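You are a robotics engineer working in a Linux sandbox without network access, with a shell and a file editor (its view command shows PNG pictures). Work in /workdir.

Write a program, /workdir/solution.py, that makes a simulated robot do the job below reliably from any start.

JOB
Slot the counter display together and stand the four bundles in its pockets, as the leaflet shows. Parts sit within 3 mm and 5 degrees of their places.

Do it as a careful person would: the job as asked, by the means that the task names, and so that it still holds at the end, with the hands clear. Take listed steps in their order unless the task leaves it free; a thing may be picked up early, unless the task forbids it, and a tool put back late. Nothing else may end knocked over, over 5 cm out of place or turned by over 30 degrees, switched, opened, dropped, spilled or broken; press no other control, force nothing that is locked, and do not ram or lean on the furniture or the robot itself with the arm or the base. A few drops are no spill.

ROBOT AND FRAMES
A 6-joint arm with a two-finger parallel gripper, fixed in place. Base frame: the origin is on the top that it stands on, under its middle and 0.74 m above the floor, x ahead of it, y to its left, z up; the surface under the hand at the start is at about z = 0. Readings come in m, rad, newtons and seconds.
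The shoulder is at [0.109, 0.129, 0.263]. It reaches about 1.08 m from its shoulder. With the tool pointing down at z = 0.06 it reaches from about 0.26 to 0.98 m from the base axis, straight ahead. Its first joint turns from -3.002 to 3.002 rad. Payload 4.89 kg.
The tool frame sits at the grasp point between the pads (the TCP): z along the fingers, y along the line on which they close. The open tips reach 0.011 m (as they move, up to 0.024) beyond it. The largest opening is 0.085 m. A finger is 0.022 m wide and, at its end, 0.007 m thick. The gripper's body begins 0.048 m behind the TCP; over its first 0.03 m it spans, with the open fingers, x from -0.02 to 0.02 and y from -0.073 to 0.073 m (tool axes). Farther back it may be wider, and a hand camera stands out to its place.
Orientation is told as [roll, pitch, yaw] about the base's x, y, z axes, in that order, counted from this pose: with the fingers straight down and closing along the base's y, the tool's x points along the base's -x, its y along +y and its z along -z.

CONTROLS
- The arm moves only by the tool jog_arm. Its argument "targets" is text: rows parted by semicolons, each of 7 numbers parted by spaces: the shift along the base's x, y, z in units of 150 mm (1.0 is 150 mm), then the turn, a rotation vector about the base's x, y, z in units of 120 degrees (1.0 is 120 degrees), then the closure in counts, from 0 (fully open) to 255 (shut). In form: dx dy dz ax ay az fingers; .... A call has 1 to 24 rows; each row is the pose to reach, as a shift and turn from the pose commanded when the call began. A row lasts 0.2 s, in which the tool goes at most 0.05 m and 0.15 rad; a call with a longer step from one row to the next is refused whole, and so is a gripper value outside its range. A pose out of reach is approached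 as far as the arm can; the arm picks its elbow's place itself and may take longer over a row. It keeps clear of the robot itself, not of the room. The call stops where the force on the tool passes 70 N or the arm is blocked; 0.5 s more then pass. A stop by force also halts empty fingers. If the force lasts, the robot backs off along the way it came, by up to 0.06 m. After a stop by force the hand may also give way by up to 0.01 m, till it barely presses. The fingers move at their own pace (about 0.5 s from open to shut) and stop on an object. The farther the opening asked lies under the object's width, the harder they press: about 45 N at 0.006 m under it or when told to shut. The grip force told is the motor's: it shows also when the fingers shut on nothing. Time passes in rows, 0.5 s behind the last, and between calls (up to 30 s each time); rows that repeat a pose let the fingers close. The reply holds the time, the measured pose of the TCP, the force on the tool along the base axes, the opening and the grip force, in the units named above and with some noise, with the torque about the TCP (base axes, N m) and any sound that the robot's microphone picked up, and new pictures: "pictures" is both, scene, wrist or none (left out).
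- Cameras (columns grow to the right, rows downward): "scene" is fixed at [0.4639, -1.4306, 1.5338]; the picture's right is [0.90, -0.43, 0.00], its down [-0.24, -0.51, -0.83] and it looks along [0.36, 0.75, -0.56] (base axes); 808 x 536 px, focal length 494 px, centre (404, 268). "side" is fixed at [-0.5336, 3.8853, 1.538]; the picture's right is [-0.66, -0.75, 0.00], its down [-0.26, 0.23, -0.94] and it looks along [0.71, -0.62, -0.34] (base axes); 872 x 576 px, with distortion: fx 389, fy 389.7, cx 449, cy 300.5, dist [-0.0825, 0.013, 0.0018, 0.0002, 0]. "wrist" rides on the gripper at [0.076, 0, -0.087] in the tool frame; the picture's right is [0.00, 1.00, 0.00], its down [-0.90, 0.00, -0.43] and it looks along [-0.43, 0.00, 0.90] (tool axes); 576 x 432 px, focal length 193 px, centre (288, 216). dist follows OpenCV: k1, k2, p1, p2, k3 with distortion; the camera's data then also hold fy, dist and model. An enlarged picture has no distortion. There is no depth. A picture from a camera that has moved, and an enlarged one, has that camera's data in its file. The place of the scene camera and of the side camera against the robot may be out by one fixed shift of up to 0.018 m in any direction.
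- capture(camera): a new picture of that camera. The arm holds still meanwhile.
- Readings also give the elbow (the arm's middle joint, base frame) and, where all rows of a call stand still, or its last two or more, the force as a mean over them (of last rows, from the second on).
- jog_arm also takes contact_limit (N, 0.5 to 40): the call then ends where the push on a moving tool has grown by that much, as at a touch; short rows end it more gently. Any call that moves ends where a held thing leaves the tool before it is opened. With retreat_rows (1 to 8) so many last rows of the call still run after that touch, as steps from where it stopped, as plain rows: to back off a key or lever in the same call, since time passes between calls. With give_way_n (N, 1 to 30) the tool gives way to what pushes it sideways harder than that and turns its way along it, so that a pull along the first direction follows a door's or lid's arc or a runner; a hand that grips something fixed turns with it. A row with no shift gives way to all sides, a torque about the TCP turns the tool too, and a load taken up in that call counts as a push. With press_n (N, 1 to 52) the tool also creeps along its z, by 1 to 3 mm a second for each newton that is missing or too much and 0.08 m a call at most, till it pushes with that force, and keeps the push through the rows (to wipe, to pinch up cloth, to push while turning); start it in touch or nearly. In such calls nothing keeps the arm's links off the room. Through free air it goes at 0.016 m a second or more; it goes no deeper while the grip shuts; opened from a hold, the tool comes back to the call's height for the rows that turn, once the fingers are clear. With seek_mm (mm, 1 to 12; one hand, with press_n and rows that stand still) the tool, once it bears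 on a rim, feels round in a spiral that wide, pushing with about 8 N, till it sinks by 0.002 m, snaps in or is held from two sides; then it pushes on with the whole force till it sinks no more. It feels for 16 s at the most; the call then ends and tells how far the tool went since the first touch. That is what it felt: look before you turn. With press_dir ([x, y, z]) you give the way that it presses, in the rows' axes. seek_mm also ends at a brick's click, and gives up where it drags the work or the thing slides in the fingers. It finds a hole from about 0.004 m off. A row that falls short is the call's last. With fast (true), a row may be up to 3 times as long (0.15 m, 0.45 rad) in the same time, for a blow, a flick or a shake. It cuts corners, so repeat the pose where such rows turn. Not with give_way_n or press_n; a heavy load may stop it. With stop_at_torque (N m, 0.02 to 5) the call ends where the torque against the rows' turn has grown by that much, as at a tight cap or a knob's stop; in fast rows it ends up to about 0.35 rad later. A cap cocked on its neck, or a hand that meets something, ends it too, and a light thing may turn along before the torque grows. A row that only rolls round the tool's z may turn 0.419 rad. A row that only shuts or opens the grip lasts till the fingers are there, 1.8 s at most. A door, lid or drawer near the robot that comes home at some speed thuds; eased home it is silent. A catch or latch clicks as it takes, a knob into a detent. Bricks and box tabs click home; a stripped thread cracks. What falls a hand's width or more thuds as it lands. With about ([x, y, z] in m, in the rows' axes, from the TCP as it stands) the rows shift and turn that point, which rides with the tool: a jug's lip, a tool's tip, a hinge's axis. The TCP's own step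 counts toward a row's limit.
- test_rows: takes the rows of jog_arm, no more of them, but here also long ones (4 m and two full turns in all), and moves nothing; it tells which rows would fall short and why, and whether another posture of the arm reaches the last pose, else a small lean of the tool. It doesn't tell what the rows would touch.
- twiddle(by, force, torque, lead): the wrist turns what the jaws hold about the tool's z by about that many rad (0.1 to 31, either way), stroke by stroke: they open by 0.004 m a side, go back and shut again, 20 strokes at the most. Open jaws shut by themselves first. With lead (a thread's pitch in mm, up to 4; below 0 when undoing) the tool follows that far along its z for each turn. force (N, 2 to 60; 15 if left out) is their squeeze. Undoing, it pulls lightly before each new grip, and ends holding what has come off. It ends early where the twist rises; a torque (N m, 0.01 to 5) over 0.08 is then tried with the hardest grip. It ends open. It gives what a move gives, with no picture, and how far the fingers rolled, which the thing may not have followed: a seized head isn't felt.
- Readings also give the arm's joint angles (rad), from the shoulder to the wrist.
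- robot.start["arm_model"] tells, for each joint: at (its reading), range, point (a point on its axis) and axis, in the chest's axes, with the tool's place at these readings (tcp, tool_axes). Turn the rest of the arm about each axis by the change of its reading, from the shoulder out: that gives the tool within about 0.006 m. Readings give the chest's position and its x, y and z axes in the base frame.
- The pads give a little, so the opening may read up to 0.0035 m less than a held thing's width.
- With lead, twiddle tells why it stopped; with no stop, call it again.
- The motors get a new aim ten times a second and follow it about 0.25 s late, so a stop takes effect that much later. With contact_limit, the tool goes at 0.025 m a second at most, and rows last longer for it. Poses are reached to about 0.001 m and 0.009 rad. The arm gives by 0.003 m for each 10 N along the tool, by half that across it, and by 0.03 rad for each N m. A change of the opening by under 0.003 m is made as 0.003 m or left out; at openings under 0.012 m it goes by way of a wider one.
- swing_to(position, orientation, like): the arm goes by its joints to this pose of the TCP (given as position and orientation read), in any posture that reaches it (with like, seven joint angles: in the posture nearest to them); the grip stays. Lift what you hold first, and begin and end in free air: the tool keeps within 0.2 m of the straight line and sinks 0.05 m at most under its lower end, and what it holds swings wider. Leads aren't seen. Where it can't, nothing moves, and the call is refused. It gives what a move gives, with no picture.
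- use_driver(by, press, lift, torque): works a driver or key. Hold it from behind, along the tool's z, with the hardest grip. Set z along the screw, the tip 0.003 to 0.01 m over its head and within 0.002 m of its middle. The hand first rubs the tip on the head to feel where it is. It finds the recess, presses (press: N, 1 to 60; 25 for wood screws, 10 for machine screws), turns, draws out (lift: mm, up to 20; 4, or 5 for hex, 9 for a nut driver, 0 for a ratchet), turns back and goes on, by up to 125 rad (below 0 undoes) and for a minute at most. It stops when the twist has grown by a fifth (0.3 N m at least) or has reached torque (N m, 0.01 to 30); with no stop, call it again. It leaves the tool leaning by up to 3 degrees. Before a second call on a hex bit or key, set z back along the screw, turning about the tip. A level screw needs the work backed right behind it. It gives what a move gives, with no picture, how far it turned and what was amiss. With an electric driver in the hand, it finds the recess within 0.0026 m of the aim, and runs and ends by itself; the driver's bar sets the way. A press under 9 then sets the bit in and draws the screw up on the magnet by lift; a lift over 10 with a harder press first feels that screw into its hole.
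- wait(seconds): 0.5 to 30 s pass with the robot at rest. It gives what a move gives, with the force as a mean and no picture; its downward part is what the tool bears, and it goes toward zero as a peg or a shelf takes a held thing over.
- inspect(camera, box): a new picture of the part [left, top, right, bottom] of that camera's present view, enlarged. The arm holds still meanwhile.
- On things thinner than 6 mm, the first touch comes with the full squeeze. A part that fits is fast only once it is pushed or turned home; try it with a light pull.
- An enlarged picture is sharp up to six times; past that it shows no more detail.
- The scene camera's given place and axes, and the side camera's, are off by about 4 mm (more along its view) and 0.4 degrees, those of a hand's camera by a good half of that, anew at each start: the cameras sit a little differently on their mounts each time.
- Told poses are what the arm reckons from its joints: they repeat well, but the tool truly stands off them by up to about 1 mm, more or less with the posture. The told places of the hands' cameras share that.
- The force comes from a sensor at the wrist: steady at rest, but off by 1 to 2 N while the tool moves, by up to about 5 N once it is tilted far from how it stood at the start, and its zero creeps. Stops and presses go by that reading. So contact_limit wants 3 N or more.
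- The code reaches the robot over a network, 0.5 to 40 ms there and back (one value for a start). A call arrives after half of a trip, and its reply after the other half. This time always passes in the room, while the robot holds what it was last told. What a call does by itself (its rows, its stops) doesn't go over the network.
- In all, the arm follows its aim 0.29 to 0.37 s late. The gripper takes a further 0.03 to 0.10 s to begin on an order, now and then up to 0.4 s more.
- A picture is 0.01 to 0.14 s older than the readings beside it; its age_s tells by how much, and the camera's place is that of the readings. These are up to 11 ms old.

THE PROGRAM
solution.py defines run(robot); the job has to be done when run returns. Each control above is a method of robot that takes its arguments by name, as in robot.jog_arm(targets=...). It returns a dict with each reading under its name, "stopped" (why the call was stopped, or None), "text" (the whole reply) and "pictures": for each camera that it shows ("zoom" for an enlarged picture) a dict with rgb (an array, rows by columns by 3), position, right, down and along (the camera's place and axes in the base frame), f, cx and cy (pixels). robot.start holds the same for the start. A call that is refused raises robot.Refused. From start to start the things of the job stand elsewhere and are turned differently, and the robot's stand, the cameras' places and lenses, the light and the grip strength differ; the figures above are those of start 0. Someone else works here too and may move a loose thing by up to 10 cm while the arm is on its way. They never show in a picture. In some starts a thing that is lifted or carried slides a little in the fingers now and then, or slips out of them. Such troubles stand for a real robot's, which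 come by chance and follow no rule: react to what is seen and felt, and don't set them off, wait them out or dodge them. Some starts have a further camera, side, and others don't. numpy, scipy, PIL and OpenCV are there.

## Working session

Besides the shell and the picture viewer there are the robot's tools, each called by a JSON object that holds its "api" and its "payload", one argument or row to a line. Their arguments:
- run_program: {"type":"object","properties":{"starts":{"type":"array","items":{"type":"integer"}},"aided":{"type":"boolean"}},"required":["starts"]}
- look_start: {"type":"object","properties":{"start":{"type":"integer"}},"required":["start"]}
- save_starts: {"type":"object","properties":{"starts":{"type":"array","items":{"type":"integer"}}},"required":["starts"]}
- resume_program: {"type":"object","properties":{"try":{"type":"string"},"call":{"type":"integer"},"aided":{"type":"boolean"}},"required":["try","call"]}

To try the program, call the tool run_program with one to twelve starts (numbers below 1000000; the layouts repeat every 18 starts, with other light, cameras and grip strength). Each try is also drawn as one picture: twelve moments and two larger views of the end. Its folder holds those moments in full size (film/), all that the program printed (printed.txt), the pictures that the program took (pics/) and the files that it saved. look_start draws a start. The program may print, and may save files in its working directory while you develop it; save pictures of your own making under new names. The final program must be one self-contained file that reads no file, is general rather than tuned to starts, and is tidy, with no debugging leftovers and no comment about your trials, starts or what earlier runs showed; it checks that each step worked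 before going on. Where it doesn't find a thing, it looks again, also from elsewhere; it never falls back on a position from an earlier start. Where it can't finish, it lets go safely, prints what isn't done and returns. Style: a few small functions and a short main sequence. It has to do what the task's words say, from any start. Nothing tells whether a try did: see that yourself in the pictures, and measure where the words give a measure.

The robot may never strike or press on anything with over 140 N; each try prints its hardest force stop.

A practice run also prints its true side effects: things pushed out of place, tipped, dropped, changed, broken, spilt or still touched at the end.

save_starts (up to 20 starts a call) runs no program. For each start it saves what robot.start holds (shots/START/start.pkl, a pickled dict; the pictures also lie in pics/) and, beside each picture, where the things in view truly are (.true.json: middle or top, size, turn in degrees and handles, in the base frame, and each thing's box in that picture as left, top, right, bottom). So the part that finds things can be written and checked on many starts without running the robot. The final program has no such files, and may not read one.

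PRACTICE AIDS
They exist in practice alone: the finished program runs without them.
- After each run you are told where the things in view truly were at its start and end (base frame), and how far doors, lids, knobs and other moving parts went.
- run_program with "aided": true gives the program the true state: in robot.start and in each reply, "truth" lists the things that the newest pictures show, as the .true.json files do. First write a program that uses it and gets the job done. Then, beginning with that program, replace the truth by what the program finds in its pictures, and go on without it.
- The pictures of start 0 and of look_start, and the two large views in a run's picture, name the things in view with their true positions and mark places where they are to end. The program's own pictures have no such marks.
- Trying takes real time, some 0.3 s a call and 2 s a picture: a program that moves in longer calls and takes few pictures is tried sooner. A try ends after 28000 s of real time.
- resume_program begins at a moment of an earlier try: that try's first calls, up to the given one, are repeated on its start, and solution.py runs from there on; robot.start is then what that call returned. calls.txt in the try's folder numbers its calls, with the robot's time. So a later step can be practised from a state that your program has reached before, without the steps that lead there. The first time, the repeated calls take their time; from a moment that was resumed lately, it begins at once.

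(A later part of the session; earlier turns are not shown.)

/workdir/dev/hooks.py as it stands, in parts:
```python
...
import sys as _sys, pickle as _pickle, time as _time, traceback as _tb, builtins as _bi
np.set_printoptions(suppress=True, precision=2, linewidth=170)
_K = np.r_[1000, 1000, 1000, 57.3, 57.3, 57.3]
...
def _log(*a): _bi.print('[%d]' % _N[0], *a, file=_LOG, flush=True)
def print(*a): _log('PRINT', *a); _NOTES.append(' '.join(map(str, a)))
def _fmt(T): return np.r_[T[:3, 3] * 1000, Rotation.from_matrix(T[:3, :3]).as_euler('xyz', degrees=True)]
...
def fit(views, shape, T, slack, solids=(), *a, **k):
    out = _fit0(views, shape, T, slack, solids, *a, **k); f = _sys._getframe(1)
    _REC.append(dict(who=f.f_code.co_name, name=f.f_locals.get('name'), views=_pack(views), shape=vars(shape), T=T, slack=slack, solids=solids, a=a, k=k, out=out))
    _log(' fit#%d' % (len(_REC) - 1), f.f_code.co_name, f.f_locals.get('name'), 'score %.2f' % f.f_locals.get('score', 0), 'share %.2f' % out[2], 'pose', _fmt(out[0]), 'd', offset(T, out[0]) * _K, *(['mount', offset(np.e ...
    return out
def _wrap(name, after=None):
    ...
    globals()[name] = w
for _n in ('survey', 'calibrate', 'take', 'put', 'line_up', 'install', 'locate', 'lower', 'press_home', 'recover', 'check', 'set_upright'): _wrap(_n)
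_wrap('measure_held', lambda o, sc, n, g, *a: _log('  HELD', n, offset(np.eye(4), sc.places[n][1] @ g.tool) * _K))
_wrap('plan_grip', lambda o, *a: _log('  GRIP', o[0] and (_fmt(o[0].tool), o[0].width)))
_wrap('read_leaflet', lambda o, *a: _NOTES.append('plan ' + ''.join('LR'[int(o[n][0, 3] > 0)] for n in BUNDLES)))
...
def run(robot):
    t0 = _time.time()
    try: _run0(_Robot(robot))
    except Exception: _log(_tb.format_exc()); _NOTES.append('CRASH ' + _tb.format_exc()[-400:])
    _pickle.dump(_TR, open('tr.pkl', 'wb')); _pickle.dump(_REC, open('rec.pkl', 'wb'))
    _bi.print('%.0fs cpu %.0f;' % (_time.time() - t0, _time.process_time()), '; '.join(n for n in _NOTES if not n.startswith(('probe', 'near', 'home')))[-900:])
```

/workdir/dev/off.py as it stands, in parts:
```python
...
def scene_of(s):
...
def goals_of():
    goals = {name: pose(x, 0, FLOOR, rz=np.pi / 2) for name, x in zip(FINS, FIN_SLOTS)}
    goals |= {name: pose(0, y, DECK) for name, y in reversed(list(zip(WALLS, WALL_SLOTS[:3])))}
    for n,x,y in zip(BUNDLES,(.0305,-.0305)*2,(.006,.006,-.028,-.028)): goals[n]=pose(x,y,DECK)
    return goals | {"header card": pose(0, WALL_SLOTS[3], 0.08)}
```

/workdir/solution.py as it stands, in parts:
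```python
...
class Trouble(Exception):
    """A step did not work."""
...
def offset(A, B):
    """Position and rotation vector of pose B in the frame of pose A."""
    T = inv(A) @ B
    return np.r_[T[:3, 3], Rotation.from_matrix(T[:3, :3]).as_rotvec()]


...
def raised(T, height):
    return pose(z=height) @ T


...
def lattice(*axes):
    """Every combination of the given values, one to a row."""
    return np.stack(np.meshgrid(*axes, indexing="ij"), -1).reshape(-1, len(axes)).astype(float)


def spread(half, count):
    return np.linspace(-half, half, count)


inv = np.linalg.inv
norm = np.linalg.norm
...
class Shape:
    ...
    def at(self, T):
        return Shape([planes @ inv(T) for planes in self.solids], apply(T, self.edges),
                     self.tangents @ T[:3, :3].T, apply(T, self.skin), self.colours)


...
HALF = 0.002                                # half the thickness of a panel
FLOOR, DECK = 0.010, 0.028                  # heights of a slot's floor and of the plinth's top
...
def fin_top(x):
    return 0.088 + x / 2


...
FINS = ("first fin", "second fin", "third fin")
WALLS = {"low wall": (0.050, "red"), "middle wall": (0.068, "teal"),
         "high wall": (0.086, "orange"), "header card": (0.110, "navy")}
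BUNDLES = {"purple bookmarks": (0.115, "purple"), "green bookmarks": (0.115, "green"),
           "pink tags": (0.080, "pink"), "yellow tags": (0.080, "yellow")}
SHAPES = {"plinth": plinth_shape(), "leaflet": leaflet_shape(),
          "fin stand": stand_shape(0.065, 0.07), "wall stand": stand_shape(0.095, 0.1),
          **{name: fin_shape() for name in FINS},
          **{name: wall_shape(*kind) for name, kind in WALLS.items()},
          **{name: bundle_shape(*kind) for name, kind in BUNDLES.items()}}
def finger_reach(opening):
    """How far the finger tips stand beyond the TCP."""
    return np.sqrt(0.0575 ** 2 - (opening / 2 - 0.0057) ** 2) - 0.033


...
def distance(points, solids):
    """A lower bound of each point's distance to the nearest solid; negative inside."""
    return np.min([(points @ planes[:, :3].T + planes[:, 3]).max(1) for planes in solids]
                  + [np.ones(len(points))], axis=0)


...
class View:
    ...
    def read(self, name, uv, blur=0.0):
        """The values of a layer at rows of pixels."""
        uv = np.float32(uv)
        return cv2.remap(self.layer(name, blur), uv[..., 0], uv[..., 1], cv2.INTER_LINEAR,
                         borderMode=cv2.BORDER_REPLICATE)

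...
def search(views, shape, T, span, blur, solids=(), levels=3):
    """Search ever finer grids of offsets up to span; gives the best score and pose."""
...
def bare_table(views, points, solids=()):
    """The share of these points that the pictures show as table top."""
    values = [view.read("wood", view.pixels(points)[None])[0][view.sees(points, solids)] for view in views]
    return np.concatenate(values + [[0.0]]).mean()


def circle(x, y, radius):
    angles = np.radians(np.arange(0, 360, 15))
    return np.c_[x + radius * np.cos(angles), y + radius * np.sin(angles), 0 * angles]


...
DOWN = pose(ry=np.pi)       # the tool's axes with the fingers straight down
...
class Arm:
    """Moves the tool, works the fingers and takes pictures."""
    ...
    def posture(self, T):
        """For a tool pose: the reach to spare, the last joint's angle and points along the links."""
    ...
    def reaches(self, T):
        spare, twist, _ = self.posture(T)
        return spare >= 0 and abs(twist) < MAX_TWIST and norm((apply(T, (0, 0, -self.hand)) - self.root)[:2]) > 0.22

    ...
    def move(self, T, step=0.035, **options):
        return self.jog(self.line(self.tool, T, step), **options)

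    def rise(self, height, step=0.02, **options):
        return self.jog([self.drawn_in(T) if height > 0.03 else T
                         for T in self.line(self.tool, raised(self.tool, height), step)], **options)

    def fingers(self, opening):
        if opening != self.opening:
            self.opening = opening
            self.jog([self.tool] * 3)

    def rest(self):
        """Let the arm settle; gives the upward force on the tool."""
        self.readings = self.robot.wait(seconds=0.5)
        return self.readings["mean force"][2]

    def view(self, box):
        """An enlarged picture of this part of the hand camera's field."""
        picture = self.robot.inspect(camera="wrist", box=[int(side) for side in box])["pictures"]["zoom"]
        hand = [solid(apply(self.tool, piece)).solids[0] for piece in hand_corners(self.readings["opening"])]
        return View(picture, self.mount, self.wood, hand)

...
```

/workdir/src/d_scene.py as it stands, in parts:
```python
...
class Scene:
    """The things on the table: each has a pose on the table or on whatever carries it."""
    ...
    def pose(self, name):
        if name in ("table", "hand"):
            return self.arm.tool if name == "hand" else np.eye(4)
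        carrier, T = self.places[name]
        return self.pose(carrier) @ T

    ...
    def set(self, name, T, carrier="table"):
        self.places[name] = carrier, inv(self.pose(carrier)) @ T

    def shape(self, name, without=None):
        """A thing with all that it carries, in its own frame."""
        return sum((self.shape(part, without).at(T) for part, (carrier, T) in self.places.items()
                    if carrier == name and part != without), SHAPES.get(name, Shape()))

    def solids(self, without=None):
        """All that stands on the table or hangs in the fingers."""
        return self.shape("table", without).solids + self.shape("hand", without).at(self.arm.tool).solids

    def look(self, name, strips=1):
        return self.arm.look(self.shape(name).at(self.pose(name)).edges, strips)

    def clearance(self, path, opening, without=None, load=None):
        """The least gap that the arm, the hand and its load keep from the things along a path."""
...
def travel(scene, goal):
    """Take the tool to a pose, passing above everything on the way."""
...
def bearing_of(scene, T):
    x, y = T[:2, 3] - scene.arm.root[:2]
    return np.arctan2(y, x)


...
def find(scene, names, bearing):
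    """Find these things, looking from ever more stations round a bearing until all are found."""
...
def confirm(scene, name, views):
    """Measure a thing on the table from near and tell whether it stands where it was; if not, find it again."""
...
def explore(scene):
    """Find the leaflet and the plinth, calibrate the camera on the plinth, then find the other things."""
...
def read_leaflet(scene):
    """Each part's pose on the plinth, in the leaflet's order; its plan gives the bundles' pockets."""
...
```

```bash
cd /workdir && cat > src/e_plan.py <<'E'
# ---------------------------------------------------------------- choosing a grip

@dataclass
class Grip:
    tool: np.ndarray    # the tool's pose in the part's frame
    width: float
    cost: float = 0.0

    @property
    def approach(self):
        return self.width + (0.018 if self.width > 0.01 else 0.012)

    @property
    def release(self):
        return self.width + (0.004 if self.width > 0.01 else 0.009)


def grips(name):
    """The ways to take a standing part."""
    for yaw in (0, np.pi):
        if name in FINS:
            yield Grip(pose(0.006, 0, 0.08, rz=yaw) @ DOWN, 2 * HALF, yaw / 6)
        elif name in WALLS:
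            height = WALLS[name][0]
            yield Grip(pose(rz=yaw) @ pose(-0.021, 0, height + (0.004 if height < 0.08 else -0.004)) @ DOWN, 2 * HALF)
        else:
            height = BUNDLES[name][0]
            depth = 0.015 if height < 0.1 else 0.024
            for (turn, width), lean in itertools.product(((0, 0.026), (np.pi / 2, 0.05)), spread(0.75, 7)):
                yield Grip(pose(0, 0, height - depth + 0.005, rz=yaw + turn) @ DOWN @ pose(ry=lean)
                           @ pose(z=0.005 - finger_reach(width)), width, 3 * abs(lean) + turn / 3)


def effort(scene, name, T, opening, room):
    """How awkward it is to come down to this tool pose and to rise from it; infinite if it can't be done."""
    arm = scene.arm
    if not (arm.reaches(T) and arm.reaches(raised(T, 0.1))):
        return np.inf
    gap = scene.clearance([raised(T, height) for height in (0, 0.03, 0.07)], opening, name)
    cramped = max(0.32 - norm(T[:2, 3] - arm.root[:2]), 0)
    return np.inf if gap < room else 150 * max(0.012 - gap, 0) + 0.1 * abs(arm.posture(T)[1]) + 30 * cramped


def standoff(scene, name, grip, T):
    """How far above its place a bundle has to be let go, as the fingers have no room beside its neighbour."""
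    heights = np.arange(0, 0.0125, 0.002) if name in BUNDLES else [0.0]
    return next((height for height in heights
                 if scene.clearance([raised(T @ grip.tool, height)], grip.release, name) > 0.0005), heights[-1])


def twins(name, T):
    """The poses in which a part looks the same."""
    return [T] if name in FINS else [T, T @ pose(rz=np.pi)]


def free_spots(scene, name):
    """Poses on bare table, near the part and well within reach, where it can be set down."""
    here, things = scene.pose(name)[:3, 3], scene.shape("table", name)
    spots = lattice(here[0] + spread(0.36, 25), here[1] + spread(0.36, 25), [0.01])
    radius = norm(spots[:, :2] - scene.arm.root[:2], axis=1)
    costs = (norm(spots - here, axis=1) + 8 * np.maximum(0.09 - distance(spots, things.solids), 0)
             + 8 * np.maximum(abs(radius - 0.58) - 0.24, 0))
    for x, y, _ in spots[np.argsort(costs)]:
        if bare_table(scene.overview, np.r_[circle(x, y, 0.02), circle(x, y, 0.05)], things.solids) > 0.9:
            return [pose(x, y, rz=yaw) for yaw in np.radians(np.arange(0, 360, 45))]
    return []


def best_grip(scene, name, choices, poses):
    """The easiest of these grips that serves both where the part is and at one of these poses, with that pose."""
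    best = np.inf, None, None
    for grip in sorted(choices, key=lambda grip: grip.cost):
        cost = grip.cost
        if cost < best[0]:
            cost += effort(scene, name, scene.pose(name) @ grip.tool, grip.approach, 0.003)
        for T in poses:
            if cost < best[0] and scene.arm.reaches(T @ grip.tool):
                height = standoff(scene, name, grip, T)
                total = cost + 100 * height + effort(scene, name, raised(T @ grip.tool, height), grip.release, 0.0)
                best = min(best, (total, grip, T), key=lambda option: option[0])
    return best[1:]


def plan(scene, name, choices, goal):
    """The grip for the part's next move and where it goes: onto the plinth, else to a handier spot on the table."""
    grip, T = best_grip(scene, name, choices, twins(name, scene.pose("plinth") @ goal))
    if grip:
        return grip, ("plinth", inv(scene.pose("plinth")) @ T)
    grip, T = best_grip(scene, name, choices, free_spots(scene, name) if name in BUNDLES else [])
    if grip:
        return grip, ("table", T)
    raise Trouble(f"there is no way to grip the {name}")


E
rm src/e_job.py; cat > src/f_job.py <<'E'
# ---------------------------------------------------------------- moving a part

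def locate(scene, name):
    """Measure the part under the hand."""
    carrier = scene.carrier(name)
    base = name if carrier == "table" else carrier
    views = scene.look(base)
    if not confirm(scene, base, views):
        raise Trouble(f"the {base} had to be looked for again")
    if base != name:
        score, T = search(views, SHAPES[name], scene.pose(name), (0.012, 0, 0, 0.05, 0, 0), 0.0015, scene.solids(name))
        T, _, share = fit(views, SHAPES[name], T, (0.002, 0.0003, 0, 0.02, 0, 0.003), scene.solids(name), 0.001)
        if share < 0.6:
            scene.lose(name)
            raise Trouble(f"the {name} is not in its stand")
        scene.set(name, T, base)


def take(scene, name, grip):
    """Grip the part and lift it off its seat."""
    arm = scene.arm
    arm.fingers(grip.approach)
    for height in (0.09, 0.045):
        travel(scene, raised(scene.pose(name) @ grip.tool, height))
        locate(scene, name)
    if arm.move(scene.pose(name) @ grip.tool, 0.005, contact_limit=6):
        arm.fingers(max(grip.width - 0.007, 0))
    if not arm.grips(grip.width):
        grip.cost += 2
        raise Trouble(f"the fingers did not get hold of the {name}")
    arm.hold, scene.places[name] = grip.width, ("hand", inv(grip.tool))
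    arm.rise(0.025, 0.008)


def measure_held(scene, name):
    """See how the part sits in the fingers."""
    tool, shape = scene.arm.tool, SHAPES[name].at(scene.places[name][1])
    views, others = scene.look(name, 1 if name in BUNDLES else 2), scene.solids(name)
    near = search(views, shape, tool, (0.004, 0.0006, 0.006, 0, 0.06, 0), 0.001, others)
    far = search(views, shape, tool, (0.012, 0, 0.012, 0, 0.25, 0), 0.002, others, 4)
    score, T = far if far[0] > near[0] + 0.03 else near
    T, _, share = fit(views, shape, T, (0.004, 0.0005, 0.004, 0.0003, 0.03, 0.003), others, 0.001)
    if share > 0.5:
        scene.set(name, T @ scene.places[name][1], "hand")


def bring(scene, name, T, step=0.015, **options):
    """Move the held part straight to a pose."""
    return scene.arm.move(T @ inv(scene.places[name][1]), step, **options)


def line_up(scene, name, carrier, goal):
    """Bring the held part exactly to a pose over the carrier; tells whether that stood still meanwhile."""
    def miss():
        x, y, z, _, pitch, yaw = abs(offset(scene.pose(carrier) @ goal, scene.pose(name)))
        return max(y + 0.03 * yaw, x / 2, z / 15, pitch / 30) / (0.0003 if name in FINS else 0.0005)

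    for _ in range(4):
        if carrier != "table" and not confirm(scene, carrier, scene.look(carrier)):
            return False
        measure_held(scene, name)
        done = miss() < 2.5
        for _ in range(4):
            if miss() > 1:
                bring(scene, name, scene.pose(carrier) @ goal)
                scene.arm.rest()
        if done:
            break
    return True


def lower(scene, name, height):
    """Lower the held part's foot to a height, rocking it where it catches; tells whether it got there."""
    for along, across in ((0, 0), (0, 0), (1, 1), (-2, -2), (0, 2), (2, -2), (-1, 1)):
        if along or across:
            bring(scene, name, scene.pose(name) @ pose(0.001 * along, 0.0006 * across))
        scene.arm.rise(height - scene.pose(name)[2, 3], 0.003, contact_limit=5 if name in BUNDLES else 8)
        if scene.pose(name)[2, 3] < height + 0.002:
            return True
    return False


def entry_height(name, carrier, goal):
    """How far above its place a part is safely clear of its slot or pocket."""
    if carrier != "plinth" or name in FINS:
        return 0.028
    return FLOOR + fin_top(goal[1, 3]) - goal[2, 3] + (0.015 if name in WALLS else 0.022)


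def put(scene, name, grip, carrier, goal):
    """Carry the held part to a pose on the carrier, push it home by feel and let go."""
    arm = scene.arm
    for _ in range(5):
        travel(scene, raised(scene.pose(carrier) @ goal, 0.165 - goal[2, 3]) @ inv(scene.places[name][1]))
        if (line_up(scene, name, carrier, raised(goal, entry_height(name, carrier, goal)))
                and lower(scene, name, goal[2, 3] + (0.015 if carrier == "plinth" and name not in FINS else 0.011))):
            break
    else:
        raise Trouble(f"the {name} does not go in")
    height = standoff(scene, name, grip, scene.pose(carrier) @ goal) or -0.012
    arm.rise(goal[2, 3] + height - scene.pose(name)[2, 3], 0.002, contact_limit=4 if name in BUNDLES else 20)
    scene.places[name] = carrier, goal
    arm.fingers(grip.release)
    arm.rise(0.06, 0.012)


# ---------------------------------------------------------------- checking and mending

def display_views(scene):
    """Two pictures of the display from above, a little apart."""
    arm = scene.arm
    for _ in range(3):
        T = scene.pose("plinth")
        yaw = np.arctan2(-arm.tool[0, 1], arm.tool[1, 1])
        stations = [[pose(*T[:2, 3], 0.28, rz=yaw + turn) @ pose(0.07, side, 0) @ DOWN for side in (-0.045, 0.045)]
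                    for turn in (0, 0.5, -0.5, 1.5, -1.5, np.pi)]
        views = []
        for station in next((pair for pair in stations if all(map(arm.reaches, pair))
                             and scene.clearance(pair, arm.opening) > 0.02), stations[0]):
            travel(scene, station)
            views += scene.look("plinth")
        if confirm(scene, "plinth", views):
            return views
    raise Trouble("the plinth could not be measured")


def sits(scene, name, views):
    """Whether the pictures show a part in its place on the plinth."""
    shape, others, goal = SHAPES[name], scene.solids(name), scene.pose(name)
    middle = pose(z=shape.edges[:, 2].max() / 2)
    score, T = search(views, shape, raised(goal, 0.003), (0.003, 0.003, 0.009, 0, 0, 0), 0.001, others)
    T, _, share = fit(views, shape, T, (0.002, 0.002, 0.002, 0.01, 0.02, 0.02), others, 0.001)
    error = offset(goal @ middle, T @ middle)
    print("SITS", name, error * _K, score, share)
    return share > 0.6 and error[2] < 0.0018 and norm(error[:3]) < 0.004 and norm(error[3:]) < np.radians(4)


def press_home(scene, name):
    """Press on a panel's top edge with the shut fingers."""
    arm = scene.arm
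    arm.fingers(0.0)
    for x in (0.006,) if name in FINS else (-0.03, 0.03):
        top = scene.pose(name) @ pose(x, 0, (fin_top(x) if name in FINS else WALLS[name][0]) + finger_reach(0))
        poses = [top @ pose(rz=turn) @ DOWN for turn in (-np.pi / 2, np.pi / 2)]
        T = min(poses, key=lambda T: abs(arm.posture(T)[1]))
        if scene.clearance([T], 0.0, name) > 0:
            travel(scene, raised(T, 0.04))
            arm.move(raised(T, -0.012), 0.004, contact_limit=15 if name in FINS else 35)
            arm.rise(0.05)


def recover(scene, name, grip, origin):
    """After a step went wrong: free the hand, and find out where the part is now."""
    arm = scene.arm
    if arm.hold:
        put(scene, name, grip, *origin)
    elif arm.opening < grip.release:
        arm.fingers(grip.release)
    if scene.carrier(name) == "hand":
        scene.lose(name)
    arm.rise(max(0.19 - arm.tool[2, 3], 0.02), 0.012)


def seek(scene, name):
    """Find a part that was lost."""
    T = scene.places[name][1]
    for turn in (0, 1.5):
        travel(scene, pose(*T[:2, 3], 0.28, rz=bearing_of(scene, T) + turn) @ pose(0.04) @ DOWN)
        scene.arm.view([100, 0, 476, 280])
    scene.overview = []
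    if name in BUNDLES:
        find(scene, [name], bearing_of(scene, T))
    else:
        raise Trouble(f"the {name} is lost")


def install(scene, name, goal):
    """Bring a part to its place on the plinth and check it there."""
    choices = list(grips(name))
    for _ in range(10):
        if scene.carrier(name) == "nowhere":
            seek(scene, name)
        if scene.carrier(name) == "plinth":
            if sits(scene, name, display_views(scene)) or name in BUNDLES:
                return
            press_home(scene, name)
            sits(scene, name, display_views(scene))
            return
        grip, place = plan(scene, name, choices, goal)
        origin = scene.places[name]
        try:
            take(scene, name, grip)
            put(scene, name, grip, *place)
        except Trouble as trouble:
            print(f"Trying again: {trouble}.")
            recover(scene, name, grip, origin)
    raise Trouble(f"the {name} is not in its place")


def run(robot):
    scene = Scene(Arm(robot))
    try:
        explore(scene)
        goals = read_leaflet(scene)
        for name, goal in goals.items():
            install(scene, name, goal)
        views = display_views(scene)
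        for name in goals:
            sits(scene, name, views)
    except Trouble as trouble:
        print("Not finished:", trouble)
E
python3 - <<'E'
s=open('src/d_scene.py').read()
s=s.replace('''    def shape(self, name, without''','''    def lose(self, name):
        """Keep only where a part was last seen."""
        self.places[name] = "nowhere", self.pose(name)

    def shape(self, name, without''')
open('src/d_scene.py','w').write(s)
s=open('dev/hooks.py').read()
s=s.replace("for _n in ('survey', 'calibrate', 'take', 'put', 'line_up', 'install', 'locate', 'lower', 'press_home', 'recover', 'check', 'set_upright'): _wrap(_n)",
"""for _n in ('find', 'calibrate', 'take', 'put', 'install', 'lower', 'press_home', 'recover', 'seek'): _wrap(_n)
_G = [None]
_wrap('find', lambda o, sc, names, *a: len(names) == 1 and _NOTES.append('F[%d] %s' % (_N[0], names[0])))
_wrap('press_home', lambda o, sc, n: _NOTES.append('press[%d] %s' % (_N[0], n)))
_wrap('lower', lambda o, sc, n, *a: o or _NOTES.append('blocked[%d] %s' % (_N[0], n)))""")
s=s.replace("lambda o, sc, n, g, *a: _log('  HELD', n, offset(np.eye(4), sc.places[n][1] @ g.tool) * _K)","lambda o, sc, n, *a: _log('  HELD', n, offset(np.eye(4), sc.places[n][1] @ _G[0].tool) * _K)")
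s=s.replace("_wrap('plan_grip', lambda o, *a: _log('  GRIP', o[0] and (_fmt(o[0].tool), o[0].width)))","_wrap('plan', lambda o, *a: (_G.__setitem__(0, o[0]), _log('  GRIP', _fmt(o[0].tool), o[0].width, o[1][0])))")
s=s.replace("('probe', 'near', 'home')","('SITS', 'Trying')")
s=s.replace("np.set_printoptions","cv2.setNumThreads(1); np.set_printoptions")
open('dev/hooks.py','w').write(s)
E
cat > dev/mk.sh <<'E'
#!/bin/sh
cd /workdir
if [ "$1" = final ]; then cat src/[a-z]_*.py > solution.py
else (echo 'import os; os.environ["OPENBLAS_NUM_THREADS"] = os.environ["OMP_NUM_THREADS"] = "1"'; cat src/[a-z]_*.py dev/hooks.py $1) > solution.py; fi
python3 -m py_compile solution.py; rm -rf __pycache__
E
cat > dev/t3.py <<'E'
exec(open('dev/off.py').read())
for s in range(18):
    sc=scene_of(s); G=goals_of(); out=[]; t0=time.time()
    for n,g in G.items():
        try: sc.pose(n)
        except KeyError: out.append('?'); sc.places[n]=('plinth',g); continue
        grip,T=best_grip(sc,n,list(grips(n)),twins(n,sc.pose('plinth')@g))
        out.append('NONE' if grip is None else '.' if n not in BUNDLES else '%d/%d/%d'%(grip.width*1000,np.degrees(np.arccos(-grip.tool[2,2])),1000*standoff(sc,n,grip,T)))
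        sc.places[n]=('plinth',g)
    print(s,*out,'%.0fs'%(time.time()-t0))
E
sed -i '1i import os; os.environ["OPENBLAS_NUM_THREADS"] = os.environ["OMP_NUM_THREADS"] = "1"' dev/off.py; python3 dev/t3.py; dev/mk.sh
```

```text
0 . . . . . . 26/0/0 26/0/0 50/14/0 50/0/10 . 3s
1 . . . . . . 50/28/0 26/14/0 50/0/0 50/0/10 . 4s
2 . . . . . . 26/0/0 26/0/0 50/0/0 50/0/10 . 4s
3 . . . . . . 26/0/0 26/0/0 50/0/0 NONE . 2s
4 . . . . . . 26/0/0 26/0/0 50/0/0 NONE . 1s
5 . . . . . . 26/0/0 26/0/0 50/14/0 50/0/10 . 3s
6 . . . . . . 26/0/0 26/0/0 50/0/0 50/0/10 . 5s
7 . . . . . . 26/0/0 26/0/0 50/0/0 NONE . 2s
8 . . . . . . 26/0/0 26/0/0 50/0/0 50/0/10 . 4s
9 . . . . . . 26/0/0 26/0/0 50/0/0 50/0/10 . 4s
10 . . . . . . 26/0/0 26/0/0 50/0/0 50/0/10 . 4s
11 . . . . . . 26/0/0 26/14/0 50/0/0 50/0/10 . 5s
12 . . . . . . 26/0/0 26/14/0 50/0/0 50/14/12 . 2s
13 . . . . . . 26/0/0 26/0/0 50/0/0 ? . 2s
14 . . . . . . 26/0/0 26/0/0 50/0/0 50/0/10 . 4s
15 . . . . . . 26/0/0 26/0/0 50/0/0 50/0/10 . 4s
16 . . . . . . 26/0/0 26/0/0 50/0/0 50/0/10 . 4s
17 . . . . . . 26/0/0 26/0/0 50/0/0 50/0/10 . 3s
```

{"api": "run_program", "payload": {
  "starts": [17,18,19,23,24,25],
  "aided": true
}}

```text
start 17: the program ran to its end; ended at 4 s after 1 calls; force stops 0; side effects: none; picture: runs/014_start17/film.png
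truly, at the start (base frame, m): display plinth middle [0.503, -0.491, 0.014], turned -77.0 degrees; side fin middle [0.266, -0.673, 0.069], turned 104.0 degrees; side fin middle [0.31, -0.662, 0.069], turned 104.0 degrees; side fin middle [0.354, -0.651, 0.069], turned 104.0 degrees; low wall middle [0.747, -0.263, 0.035], turned 74.0 degrees; middle wall middle [0.699, -0.25, 0.044], turned 74.0 degrees; high wall middle [0.651, -0.236, 0.053], turned 74.0 degrees; header card middle [0.603, -0.223, 0.065], turned 74.0 degrees; gift tag bundle middle [0.339, -0.354, 0.04], turned -156.0 degrees; gift tag bundle middle [0.231, -0.544, 0.04], turned -4.0 degrees; bookmark bundle middle [0.162, -0.757, 0.058], turned 91.0 degrees; bookmark bundle middle [0.217, -0.818, 0.058], turned 175.0 degrees; card box middle [-0.169, -0.552, 0.018], turned 53.0 degrees; panel stand middle [0.31, -0.662, 0.013], turned 104.0 degrees; display leaflet middle [0.204, -0.26, 0.133], turned 50.0 degrees
truly, at the end (base frame, m): display plinth middle [0.503, -0.491, 0.014], turned -77.0 degrees; side fin middle [0.266, -0.673, 0.069], turned 104.0 degrees; side fin middle [0.31, -0.662, 0.069], turned 104.0 degrees; side fin middle [0.354, -0.651, 0.069], turned 104.0 degrees; low wall middle [0.747, -0.263, 0.035], turned 74.0 degrees; middle wall middle [0.699, -0.25, 0.044], turned 74.0 degrees; high wall middle [0.651, -0.236, 0.053], turned 74.0 degrees; header card middle [0.603, -0.223, 0.065], turned 74.0 degrees; gift tag bundle middle [0.339, -0.354, 0.04], turned -156.0 degrees; gift tag bundle middle [0.231, -0.544, 0.04], turned -4.0 degrees; bookmark bundle middle [0.162, -0.757, 0.058], turned 91.0 degrees; bookmark bundle middle [0.217, -0.818, 0.058], turned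 175.0 degrees
2s cpu 0; Not finished: the arm was stopped on its way

start 18: the program ran to its end; ended at 655 s after 467 calls; force stops 0; side effects: none; picture: runs/014_start18/film.png
truly, at the start (base frame, m): display plinth middle [0.536, -0.051, 0.014], turned -169.0 degrees; side fin middle [0.838, -0.134, 0.069], turned -95.0 degrees; side fin middle [0.794, -0.13, 0.069], turned -95.0 degrees; side fin middle [0.749, -0.125, 0.069], turned -95.0 degrees; low wall middle [0.323, -0.095, 0.035], turned 179.0 degrees; middle wall middle [0.323, -0.145, 0.044], turned 179.0 degrees; high wall middle [0.322, -0.195, 0.053], turned 179.0 degrees; header card middle [0.322, -0.245, 0.065], turned 179.0 degrees; gift tag bundle middle [0.959, -0.105, 0.04], turned 153.0 degrees; gift tag bundle middle [0.846, -0.014, 0.04], turned -120.0 degrees; bookmark bundle middle [0.927, -0.171, 0.058], turned 164.0 degrees; bookmark bundle middle [0.718, 0.011, 0.058], turned -35.0 degrees; display leaflet middle [0.576, -0.436, 0.133], turned -169.0 degrees; panel stand middle [0.322, -0.17, 0.013], turned 179.0 degrees
truly, at the end (base frame, m): display plinth middle [0.536, -0.051, 0.014], turned -169.0 degrees; side fin middle [0.478, -0.065, 0.069], turned -79.0 degrees; side fin middle [0.538, -0.054, 0.069], turned -79.0 degrees; side fin middle [0.598, -0.042, 0.069], turned -79.0 degrees; low wall middle [0.529, -0.009, 0.053], turned 11.0 degrees; middle wall middle [0.535, -0.043, 0.062], turned 11.0 degrees; high wall middle [0.542, -0.076, 0.072], turned 11.0 degrees; header card middle [0.548, -0.101, 0.135], turned -169.0 degrees; gift tag bundle middle [0.562, -0.02, 0.068], turned 10.0 degrees; gift tag bundle middle [0.502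, -0.032, 0.068], turned -169.0 degrees; bookmark bundle middle [0.568, -0.053, 0.086], turned -169.0 degrees; bookmark bundle middle [0.509, -0.065, 0.086], turned 10.0 degrees; panel stand middle [0.792, -0.129, 0.013], turned -95.0 degrees; panel stand middle [0.323, -0.17, 0.013], turned 179.0 degrees
613s cpu 50; plan RLRL; F[250] plinth; F[423] plinth

start 19: the program ran to its end; ended at 3 s after 1 calls; force stops 0; side effects: none; picture: runs/014_start19/film.png
truly, at the start (base frame, m): display plinth middle [0.446, -0.575, 0.014], turned -118.0 degrees; side fin middle [0.184, -0.746, 0.069], turned 157.0 degrees; side fin middle [0.202, -0.704, 0.069], turned 157.0 degrees; side fin middle [0.22, -0.663, 0.069], turned 157.0 degrees; low wall middle [0.658, -0.456, 0.035], turned 45.0 degrees; middle wall middle [0.623, -0.421, 0.044], turned 45.0 degrees; high wall middle [0.587, -0.385, 0.053], turned 45.0 degrees; header card middle [0.552, -0.35, 0.065], turned 45.0 degrees; gift tag bundle middle [0.642, -0.63, 0.04], turned -131.0 degrees; gift tag bundle middle [0.302, -0.807, 0.04], turned 61.0 degrees; bookmark bundle middle [0.279, -0.973, 0.058], turned -15.0 degrees; bookmark bundle middle [0.408, -0.831, 0.058], turned -54.0 degrees; card box middle [-0.134, -0.658, 0.018], turned 53.0 degrees; panel stand middle [0.202, -0.704, 0.013], turned 157.0 degrees; tape roll middle [-0.311, -0.509, 0.024], turned -135.0 degrees
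truly, at the end (base frame, m): display plinth middle [0.446, -0.575, 0.014], turned -118.0 degrees; side fin middle [0.184, -0.746, 0.069], turned 157.0 degrees; side fin middle [0.202, -0.704, 0.069], turned 157.0 degrees; side fin middle [0.22, -0.663, 0.069], turned 157.0 degrees; low wall middle [0.658, -0.456, 0.035], turned 45.0 degrees; middle wall middle [0.623, -0.421, 0.044], turned 45.0 degrees; high wall middle [0.587, -0.385, 0.053], turned 45.0 degrees; header card middle [0.552, -0.35, 0.065], turned 45.0 degrees; gift tag bundle middle [0.642, -0.63, 0.04], turned -131.0 degrees; gift tag bundle middle [0.302, -0.807, 0.04], turned 61.0 degrees; bookmark bundle middle [0.279, -0.973, 0.058], turned -15.0 degrees; bookmark bundle middle [0.408, -0.831, 0.058], turned -54.0 degrees
2s cpu 0; Not finished: the arm was stopped on its way

start 23: the program ran to its end; ended at 686 s after 483 calls; force stops 0; side effects: none; picture: runs/014_start23/film.png
truly, at the start (base frame, m): display plinth middle [0.49, -0.544, 0.014], turned -94.0 degrees; side fin middle [0.277, -0.808, 0.069], turned 147.0 degrees; side fin middle [0.302, -0.771, 0.069], turned 147.0 degrees; side fin middle [0.327, -0.733, 0.069], turned 147.0 degrees; low wall middle [0.756, -0.439, 0.035], turned 20.0 degrees; middle wall middle [0.739, -0.392, 0.044], turned 20.0 degrees; high wall middle [0.722, -0.345, 0.053], turned 20.0 degrees; header card middle [0.705, -0.298, 0.065], turned 20.0 degrees; gift tag bundle middle [0.466, -0.833, 0.04], turned -162.0 degrees; gift tag bundle middle [0.339, -0.63, 0.04], turned 95.0 degrees; bookmark bundle middle [0.095, -0.602, 0.058], turned 94.0 degrees; bookmark bundle middle [0.206, -0.878, 0.058], turned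 72.0 degrees; card box middle [0.566, 0.043, 0.018], turned 40.0 degrees; display leaflet middle [0.33, -0.296, 0.133], turned 44.0 degrees
truly, at the end (base frame, m): display plinth middle [0.49, -0.544, 0.014], turned -94.0 degrees; side fin middle [0.489, -0.606, 0.069], turned -4.0 degrees; side fin middle [0.493, -0.546, 0.069], turned -4.0 degrees; side fin middle [0.498, -0.485, 0.069], turned -4.0 degrees; low wall middle [0.448, -0.542, 0.053], turned -94.0 degrees; middle wall middle [0.482, -0.544, 0.062], turned -94.0 degrees; high wall middle [0.516, -0.547, 0.072], turned -94.0 degrees; header card middle [0.542, -0.55, 0.135], turned -94.0 degrees; gift tag bundle middle [0.467, -0.512, 0.068], turned -94.0 degrees; gift tag bundle middle [0.462, -0.573, 0.068], turned 86.0 degrees; bookmark bundle middle [0.501, -0.516, 0.086], turned 85.0 degrees; bookmark bundle middle [0.498, -0.575, 0.086], turned 86.0 degrees; panel stand middle [0.302, -0.77, 0.013], turned 147.0 degrees; panel stand middle [0.731, -0.368, 0.013], turned 20.0 degrees; display leaflet middle [0.33, -0.296, 0.133], turned 44.0 degrees
638s cpu 47; plan RLRL; F[219] plinth; F[283] plinth; F[429] plinth

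start 24: the program ran to its end; ended at 609 s after 415 calls; force stops 0; side effects: none; picture: runs/014_start24/film.png
truly, at the start (base frame, m): display plinth middle [0.555, -0.46, 0.014], turned -19.0 degrees; side fin middle [0.243, -0.584, 0.069], turned 143.0 degrees; side fin middle [0.27, -0.548, 0.069], turned 143.0 degrees; side fin middle [0.297, -0.512, 0.069], turned 143.0 degrees; low wall middle [0.707, -0.267, 0.035], turned 44.0 degrees; middle wall middle [0.672, -0.231, 0.044], turned 44.0 degrees; high wall middle [0.638, -0.195, 0.053], turned 44.0 degrees; header card middle [0.603, -0.159, 0.065], turned 44.0 degrees; gift tag bundle middle [0.459, -0.757, 0.04], turned -97.0 degrees; gift tag bundle middle [0.452, -0.602, 0.04], turned 177.0 degrees; bookmark bundle middle [0.151, -0.633, 0.058], turned 1.0 degrees; bookmark bundle middle [0.647, -0.591, 0.058], turned -85.0 degrees; display leaflet middle [0.327, -0.189, 0.133], turned 42.0 degrees; panel stand middle [0.655, -0.213, 0.013], turned 44.0 degrees; card box middle [0.601, 0.149, 0.018], turned 40.0 degrees
truly, at the end (base frame, m): display plinth middle [0.555, -0.46, 0.014], turned -19.0 degrees; side fin middle [0.614, -0.477, 0.069], turned 71.0 degrees; side fin middle [0.557, -0.457, 0.069], turned 71.0 degrees; side fin middle [0.499, -0.438, 0.069], turned 71.0 degrees; low wall middle [0.542, -0.5, 0.054], turned -19.0 degrees; middle wall middle [0.553, -0.468, 0.062], turned -18.0 degrees; high wall middle [0.564, -0.435, 0.071], turned -19.0 degrees; header card middle [0.572, -0.411, 0.135], turned -19.0 degrees; gift tag bundle middle [0.518, -0.474, 0.068], turned 161.0 degrees; gift tag bundle middle [0.576, -0.493, 0.068], turned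 161.0 degrees; bookmark bundle middle [0.53, -0.441, 0.086], turned 161.0 degrees; bookmark bundle middle [0.587, -0.46, 0.086], turned -19.0 degrees; panel stand middle [0.655, -0.212, 0.013], turned 44.0 degrees; display leaflet middle [0.327, -0.189, 0.133], turned 42.0 degrees
575s cpu 46; plan RLRL

start 25: the program ran to its end; ended at 627 s after 440 calls; force stops 0; side effects: none; picture: runs/014_start25/film.png
truly, at the start (base frame, m): display plinth middle [0.457, -0.568, 0.014], turned -24.0 degrees; side fin middle [0.28, -0.725, 0.069], turned 135.0 degrees; side fin middle [0.311, -0.693, 0.069], turned 135.0 degrees; side fin middle [0.343, -0.661, 0.069], turned 135.0 degrees; low wall middle [0.73, -0.396, 0.035], turned 38.0 degrees; middle wall middle [0.7, -0.356, 0.044], turned 38.0 degrees; high wall middle [0.669, -0.317, 0.053], turned 38.0 degrees; header card middle [0.638, -0.277, 0.065], turned 38.0 degrees; gift tag bundle middle [0.688, -0.578, 0.04], turned -4.0 degrees; gift tag bundle middle [0.326, -0.878, 0.04], turned 112.0 degrees; bookmark bundle middle [0.173, -0.658, 0.058], turned 127.0 degrees; bookmark bundle middle [0.433, -0.806, 0.058], turned -98.0 degrees; display leaflet middle [0.37, -0.306, 0.133], turned 43.0 degrees; panel stand middle [0.684, -0.336, 0.013], turned 38.0 degrees; panel stand middle [0.311, -0.693, 0.013], turned 135.0 degrees
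truly, at the end (base frame, m): display plinth middle [0.457, -0.568, 0.014], turned -24.0 degrees; side fin middle [0.514, -0.591, 0.069], turned 66.0 degrees; side fin middle [0.459, -0.566, 0.069], turned 66.0 degrees; side fin middle [0.404, -0.541, 0.069], turned 66.0 degrees; low wall middle [0.44, -0.607, 0.053], turned -24.0 degrees; middle wall middle [0.454, -0.576, 0.062], turned -24.0 degrees; high wall middle [0.468, -0.545, 0.071], turned -24.0 degrees; header card middle [0.48, -0.521, 0.135], turned -25.0 degrees; gift tag bundle middle [0.419, -0.579, 0.068], turned -25.0 degrees; gift tag bundle middle [0.475, -0.604, 0.068], turned 155.0 degrees; bookmark bundle middle [0.433, -0.548, 0.086], turned 156.0 degrees; bookmark bundle middle [0.489, -0.572, 0.086], turned -24.0 degrees; display leaflet middle [0.37, -0.306, 0.133], turned 43.0 degrees; panel stand middle [0.684, -0.336, 0.013], turned 38.0 degrees; panel stand middle [0.311, -0.693, 0.013], turned 135.0 degrees
598s cpu 49; plan RLRL
```

```bash
cd /workdir && grep -h "EVENT" runs/014_start{17,19}/log.txt | cut -c1-400; cat > dev/st.py <<'E'
# summary of SITS, confirm scores, slides
import sys,re,numpy as np,collections
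np.set_printoptions(suppress=True,precision=1,linewidth=170)
S=collections.defaultdict(list)
for run in sys.argv[1:]:
    L=open(f'runs/{run}/log.txt').read().split('\n'); rows=[]
    for l in L:
        m=re.search(r'SITS (.*) \[(.*)\] (\S+) (\S+)',l)
        if m: rows.append((m[1],np.r_[np.array(m[2].split(),float),100*float(m[3]),100*float(m[4])]))
    for i,(n,v) in enumerate(rows): S[(i>=len(rows)-11 and len(rows)>=22,n.split()[-1])].append(v)
for k in sorted(S):
    v=np.array(S[k]); print('final' if k[0] else 'step ',k[1].ljust(9),len(v),'min',v.min(0),'max',v.max(0)[:6],'|d| %.1f'%np.linalg.norm(v[:,:3],axis=1).max())
E
python3 dev/st.py 014_start{18,23,24,25} | sed 's/  */ /g'; for a in "18 246" "18 419" "23 215" "23 279" "23 425"; do set -- $a; grep "fit#.*confirm plinth\|> find" runs/014_start$1/log.txt | awk -v a=$2 '{n=substr($1,2)+0} n>=a-20 && n<=a+12' | grep -B1 -A1 "> find" | grep -v "> find"| sed 's/  */ /g' | cut -c1-100; done
```

```text
[1]    . jog_arm 24  t 4.2 [-0.0031, -0.4863, 0.4996] [0.0, -0.063, -0.983] F [0.7, -0.1, -0.3] [0.01, 0.1, -0.01] o 0.0853 0.2 EVENT ["out of reach, approached as far as the arm can: row 17 (row 17: the arm would meet the robot's body; short by 0.019 m and 0.14 rad)"]
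[1]    . jog_arm 24  t 3.1 [-0.0303, -0.5355, 0.4997] [-0.002, -0.026, -0.45] F [0.3, -0.9, 0.2] [0.13, 0.03, 0.0] o 0.0852 0.1 EVENT ["out of reach, approached as far as the arm can: row 12 (row 12: the arm would meet the robot's body; short by 0.006 m and 0.052 rad)"]
step bookmarks 8 min [-0.9 -0.2 -0.4 -0. -0.2 -1. 67.1 75.7] max [0.9 1.1 0.4 0.5 0.1 0.3] |d| 1.3
step card 4 min [-1.3 0.2 -0.2 -0.1 -0. -0.1 78.4 98.9] max [1.7 0.3 0.9 0.2 0.1 0. ] |d| 1.7
step fin 12 min [-0.2 -0.5 -0.4 -0.1 -0.2 -0.2 87.1 95.2] max [0.2 0.2 1.3 0.4 0.2 0.2] |d| 1.4
step tags 8 min [-1. -0.7 -0.8 -0.2 -0.8 -0.8 63.3 81.1] max [1.1 0.5 0.7 0.6 0.9 0.2] |d| 1.2
step wall 12 min [-1.8 -0.1 -1.2 -0.4 -0.1 -0.3 78.3 97.2] max [1. 0.2 1.5 0.6 0.1 0.4] |d| 2.0
final bookmarks 8 min [-0.9 -0.6 -0.5 -0.3 -0.3 -0.6 68.5 86.1] max [1. 1.2 0.5 0.9 0.8 0.3] |d| 1.3
final card 4 min [-1.5 0.2 0.2 -0.1 -0.1 -0.1 77.9 99.2] max [ 1.5 0.3 0.8 0.2 0.1 -0. ] |d| 1.6
final fin 12 min [-0.1 -2. 0.2 -0.6 -0.5 -0.7 61.4 86.3] max [0.3 1.8 2.5 0.7 0.3 0.7] |d| 2.6
final tags 8 min [-2.2 -1.5 -6.1 -0.7 -2.3 -0.6 73.5 87.8] max [2.6 1.7 0.2 0.7 2.3 0.7] |d| 6.8
final wall 12 min [ 0.4 -0.3 0. -0.5 -0.2 -0.2 58.7 80.8] max [0.8 0.3 1.2 0.7 0.2 0.2] |d| 1.4
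[241] fit#61 confirm plinth score 0.74 share 0.74 pose [ 539.75 -51.99 0. 0. 0. -169.41] d [-1.22 -0
[256] fit#63 confirm plinth score 0.74 share 0.98 pose [ 537.15 -52.56 0. 0. 0. -169.41] d [ 1.36 -0
[414] fit#105 confirm plinth score 0.63 share 0.73 pose [ 537.61 -53.36 0. 0. 0. -169.43] d [0.78 0.
[429] fit#107 confirm plinth score 0.71 share 0.99 pose [ 537.08 -52.47 0. 0. 0. -169.4 ] d [ 1.01 -
[210] fit#49 confirm plinth score 0.78 share 0.75 pose [ 493.55 -547.36 0. 0. 0. -94.24] d [ 0.96 -0
[225] fit#51 confirm plinth score 0.77 share 0.68 pose [ 493.55 -547.02 0. 0. 0. -94.29] d [0.92 0.1
[273] fit#69 confirm plinth score 0.74 share 0.65 pose [ 493.27 -545.76 0. 0. 0. -94.25] d [-0.11 0.
[286] fit#71 confirm plinth score 0.78 share 0.82 pose [ 493.64 -544.86 0. 0. 0. -94.24] d [-0.67 0.
[420] fit#105 confirm plinth score 0.78 share 0.74 pose [ 493.27 -544.52 0. 0. 0. -94.24] d [-0.88 -
[432] fit#107 confirm plinth score 0.77 share 0.87 pose [ 493.34 -544.06 0. 0. 0. -94.2 ] d [-1.07 -
```

```bash
cd /workdir && python3 dev/rec.py 014_start23 49 69
```

```text
(no output)
```

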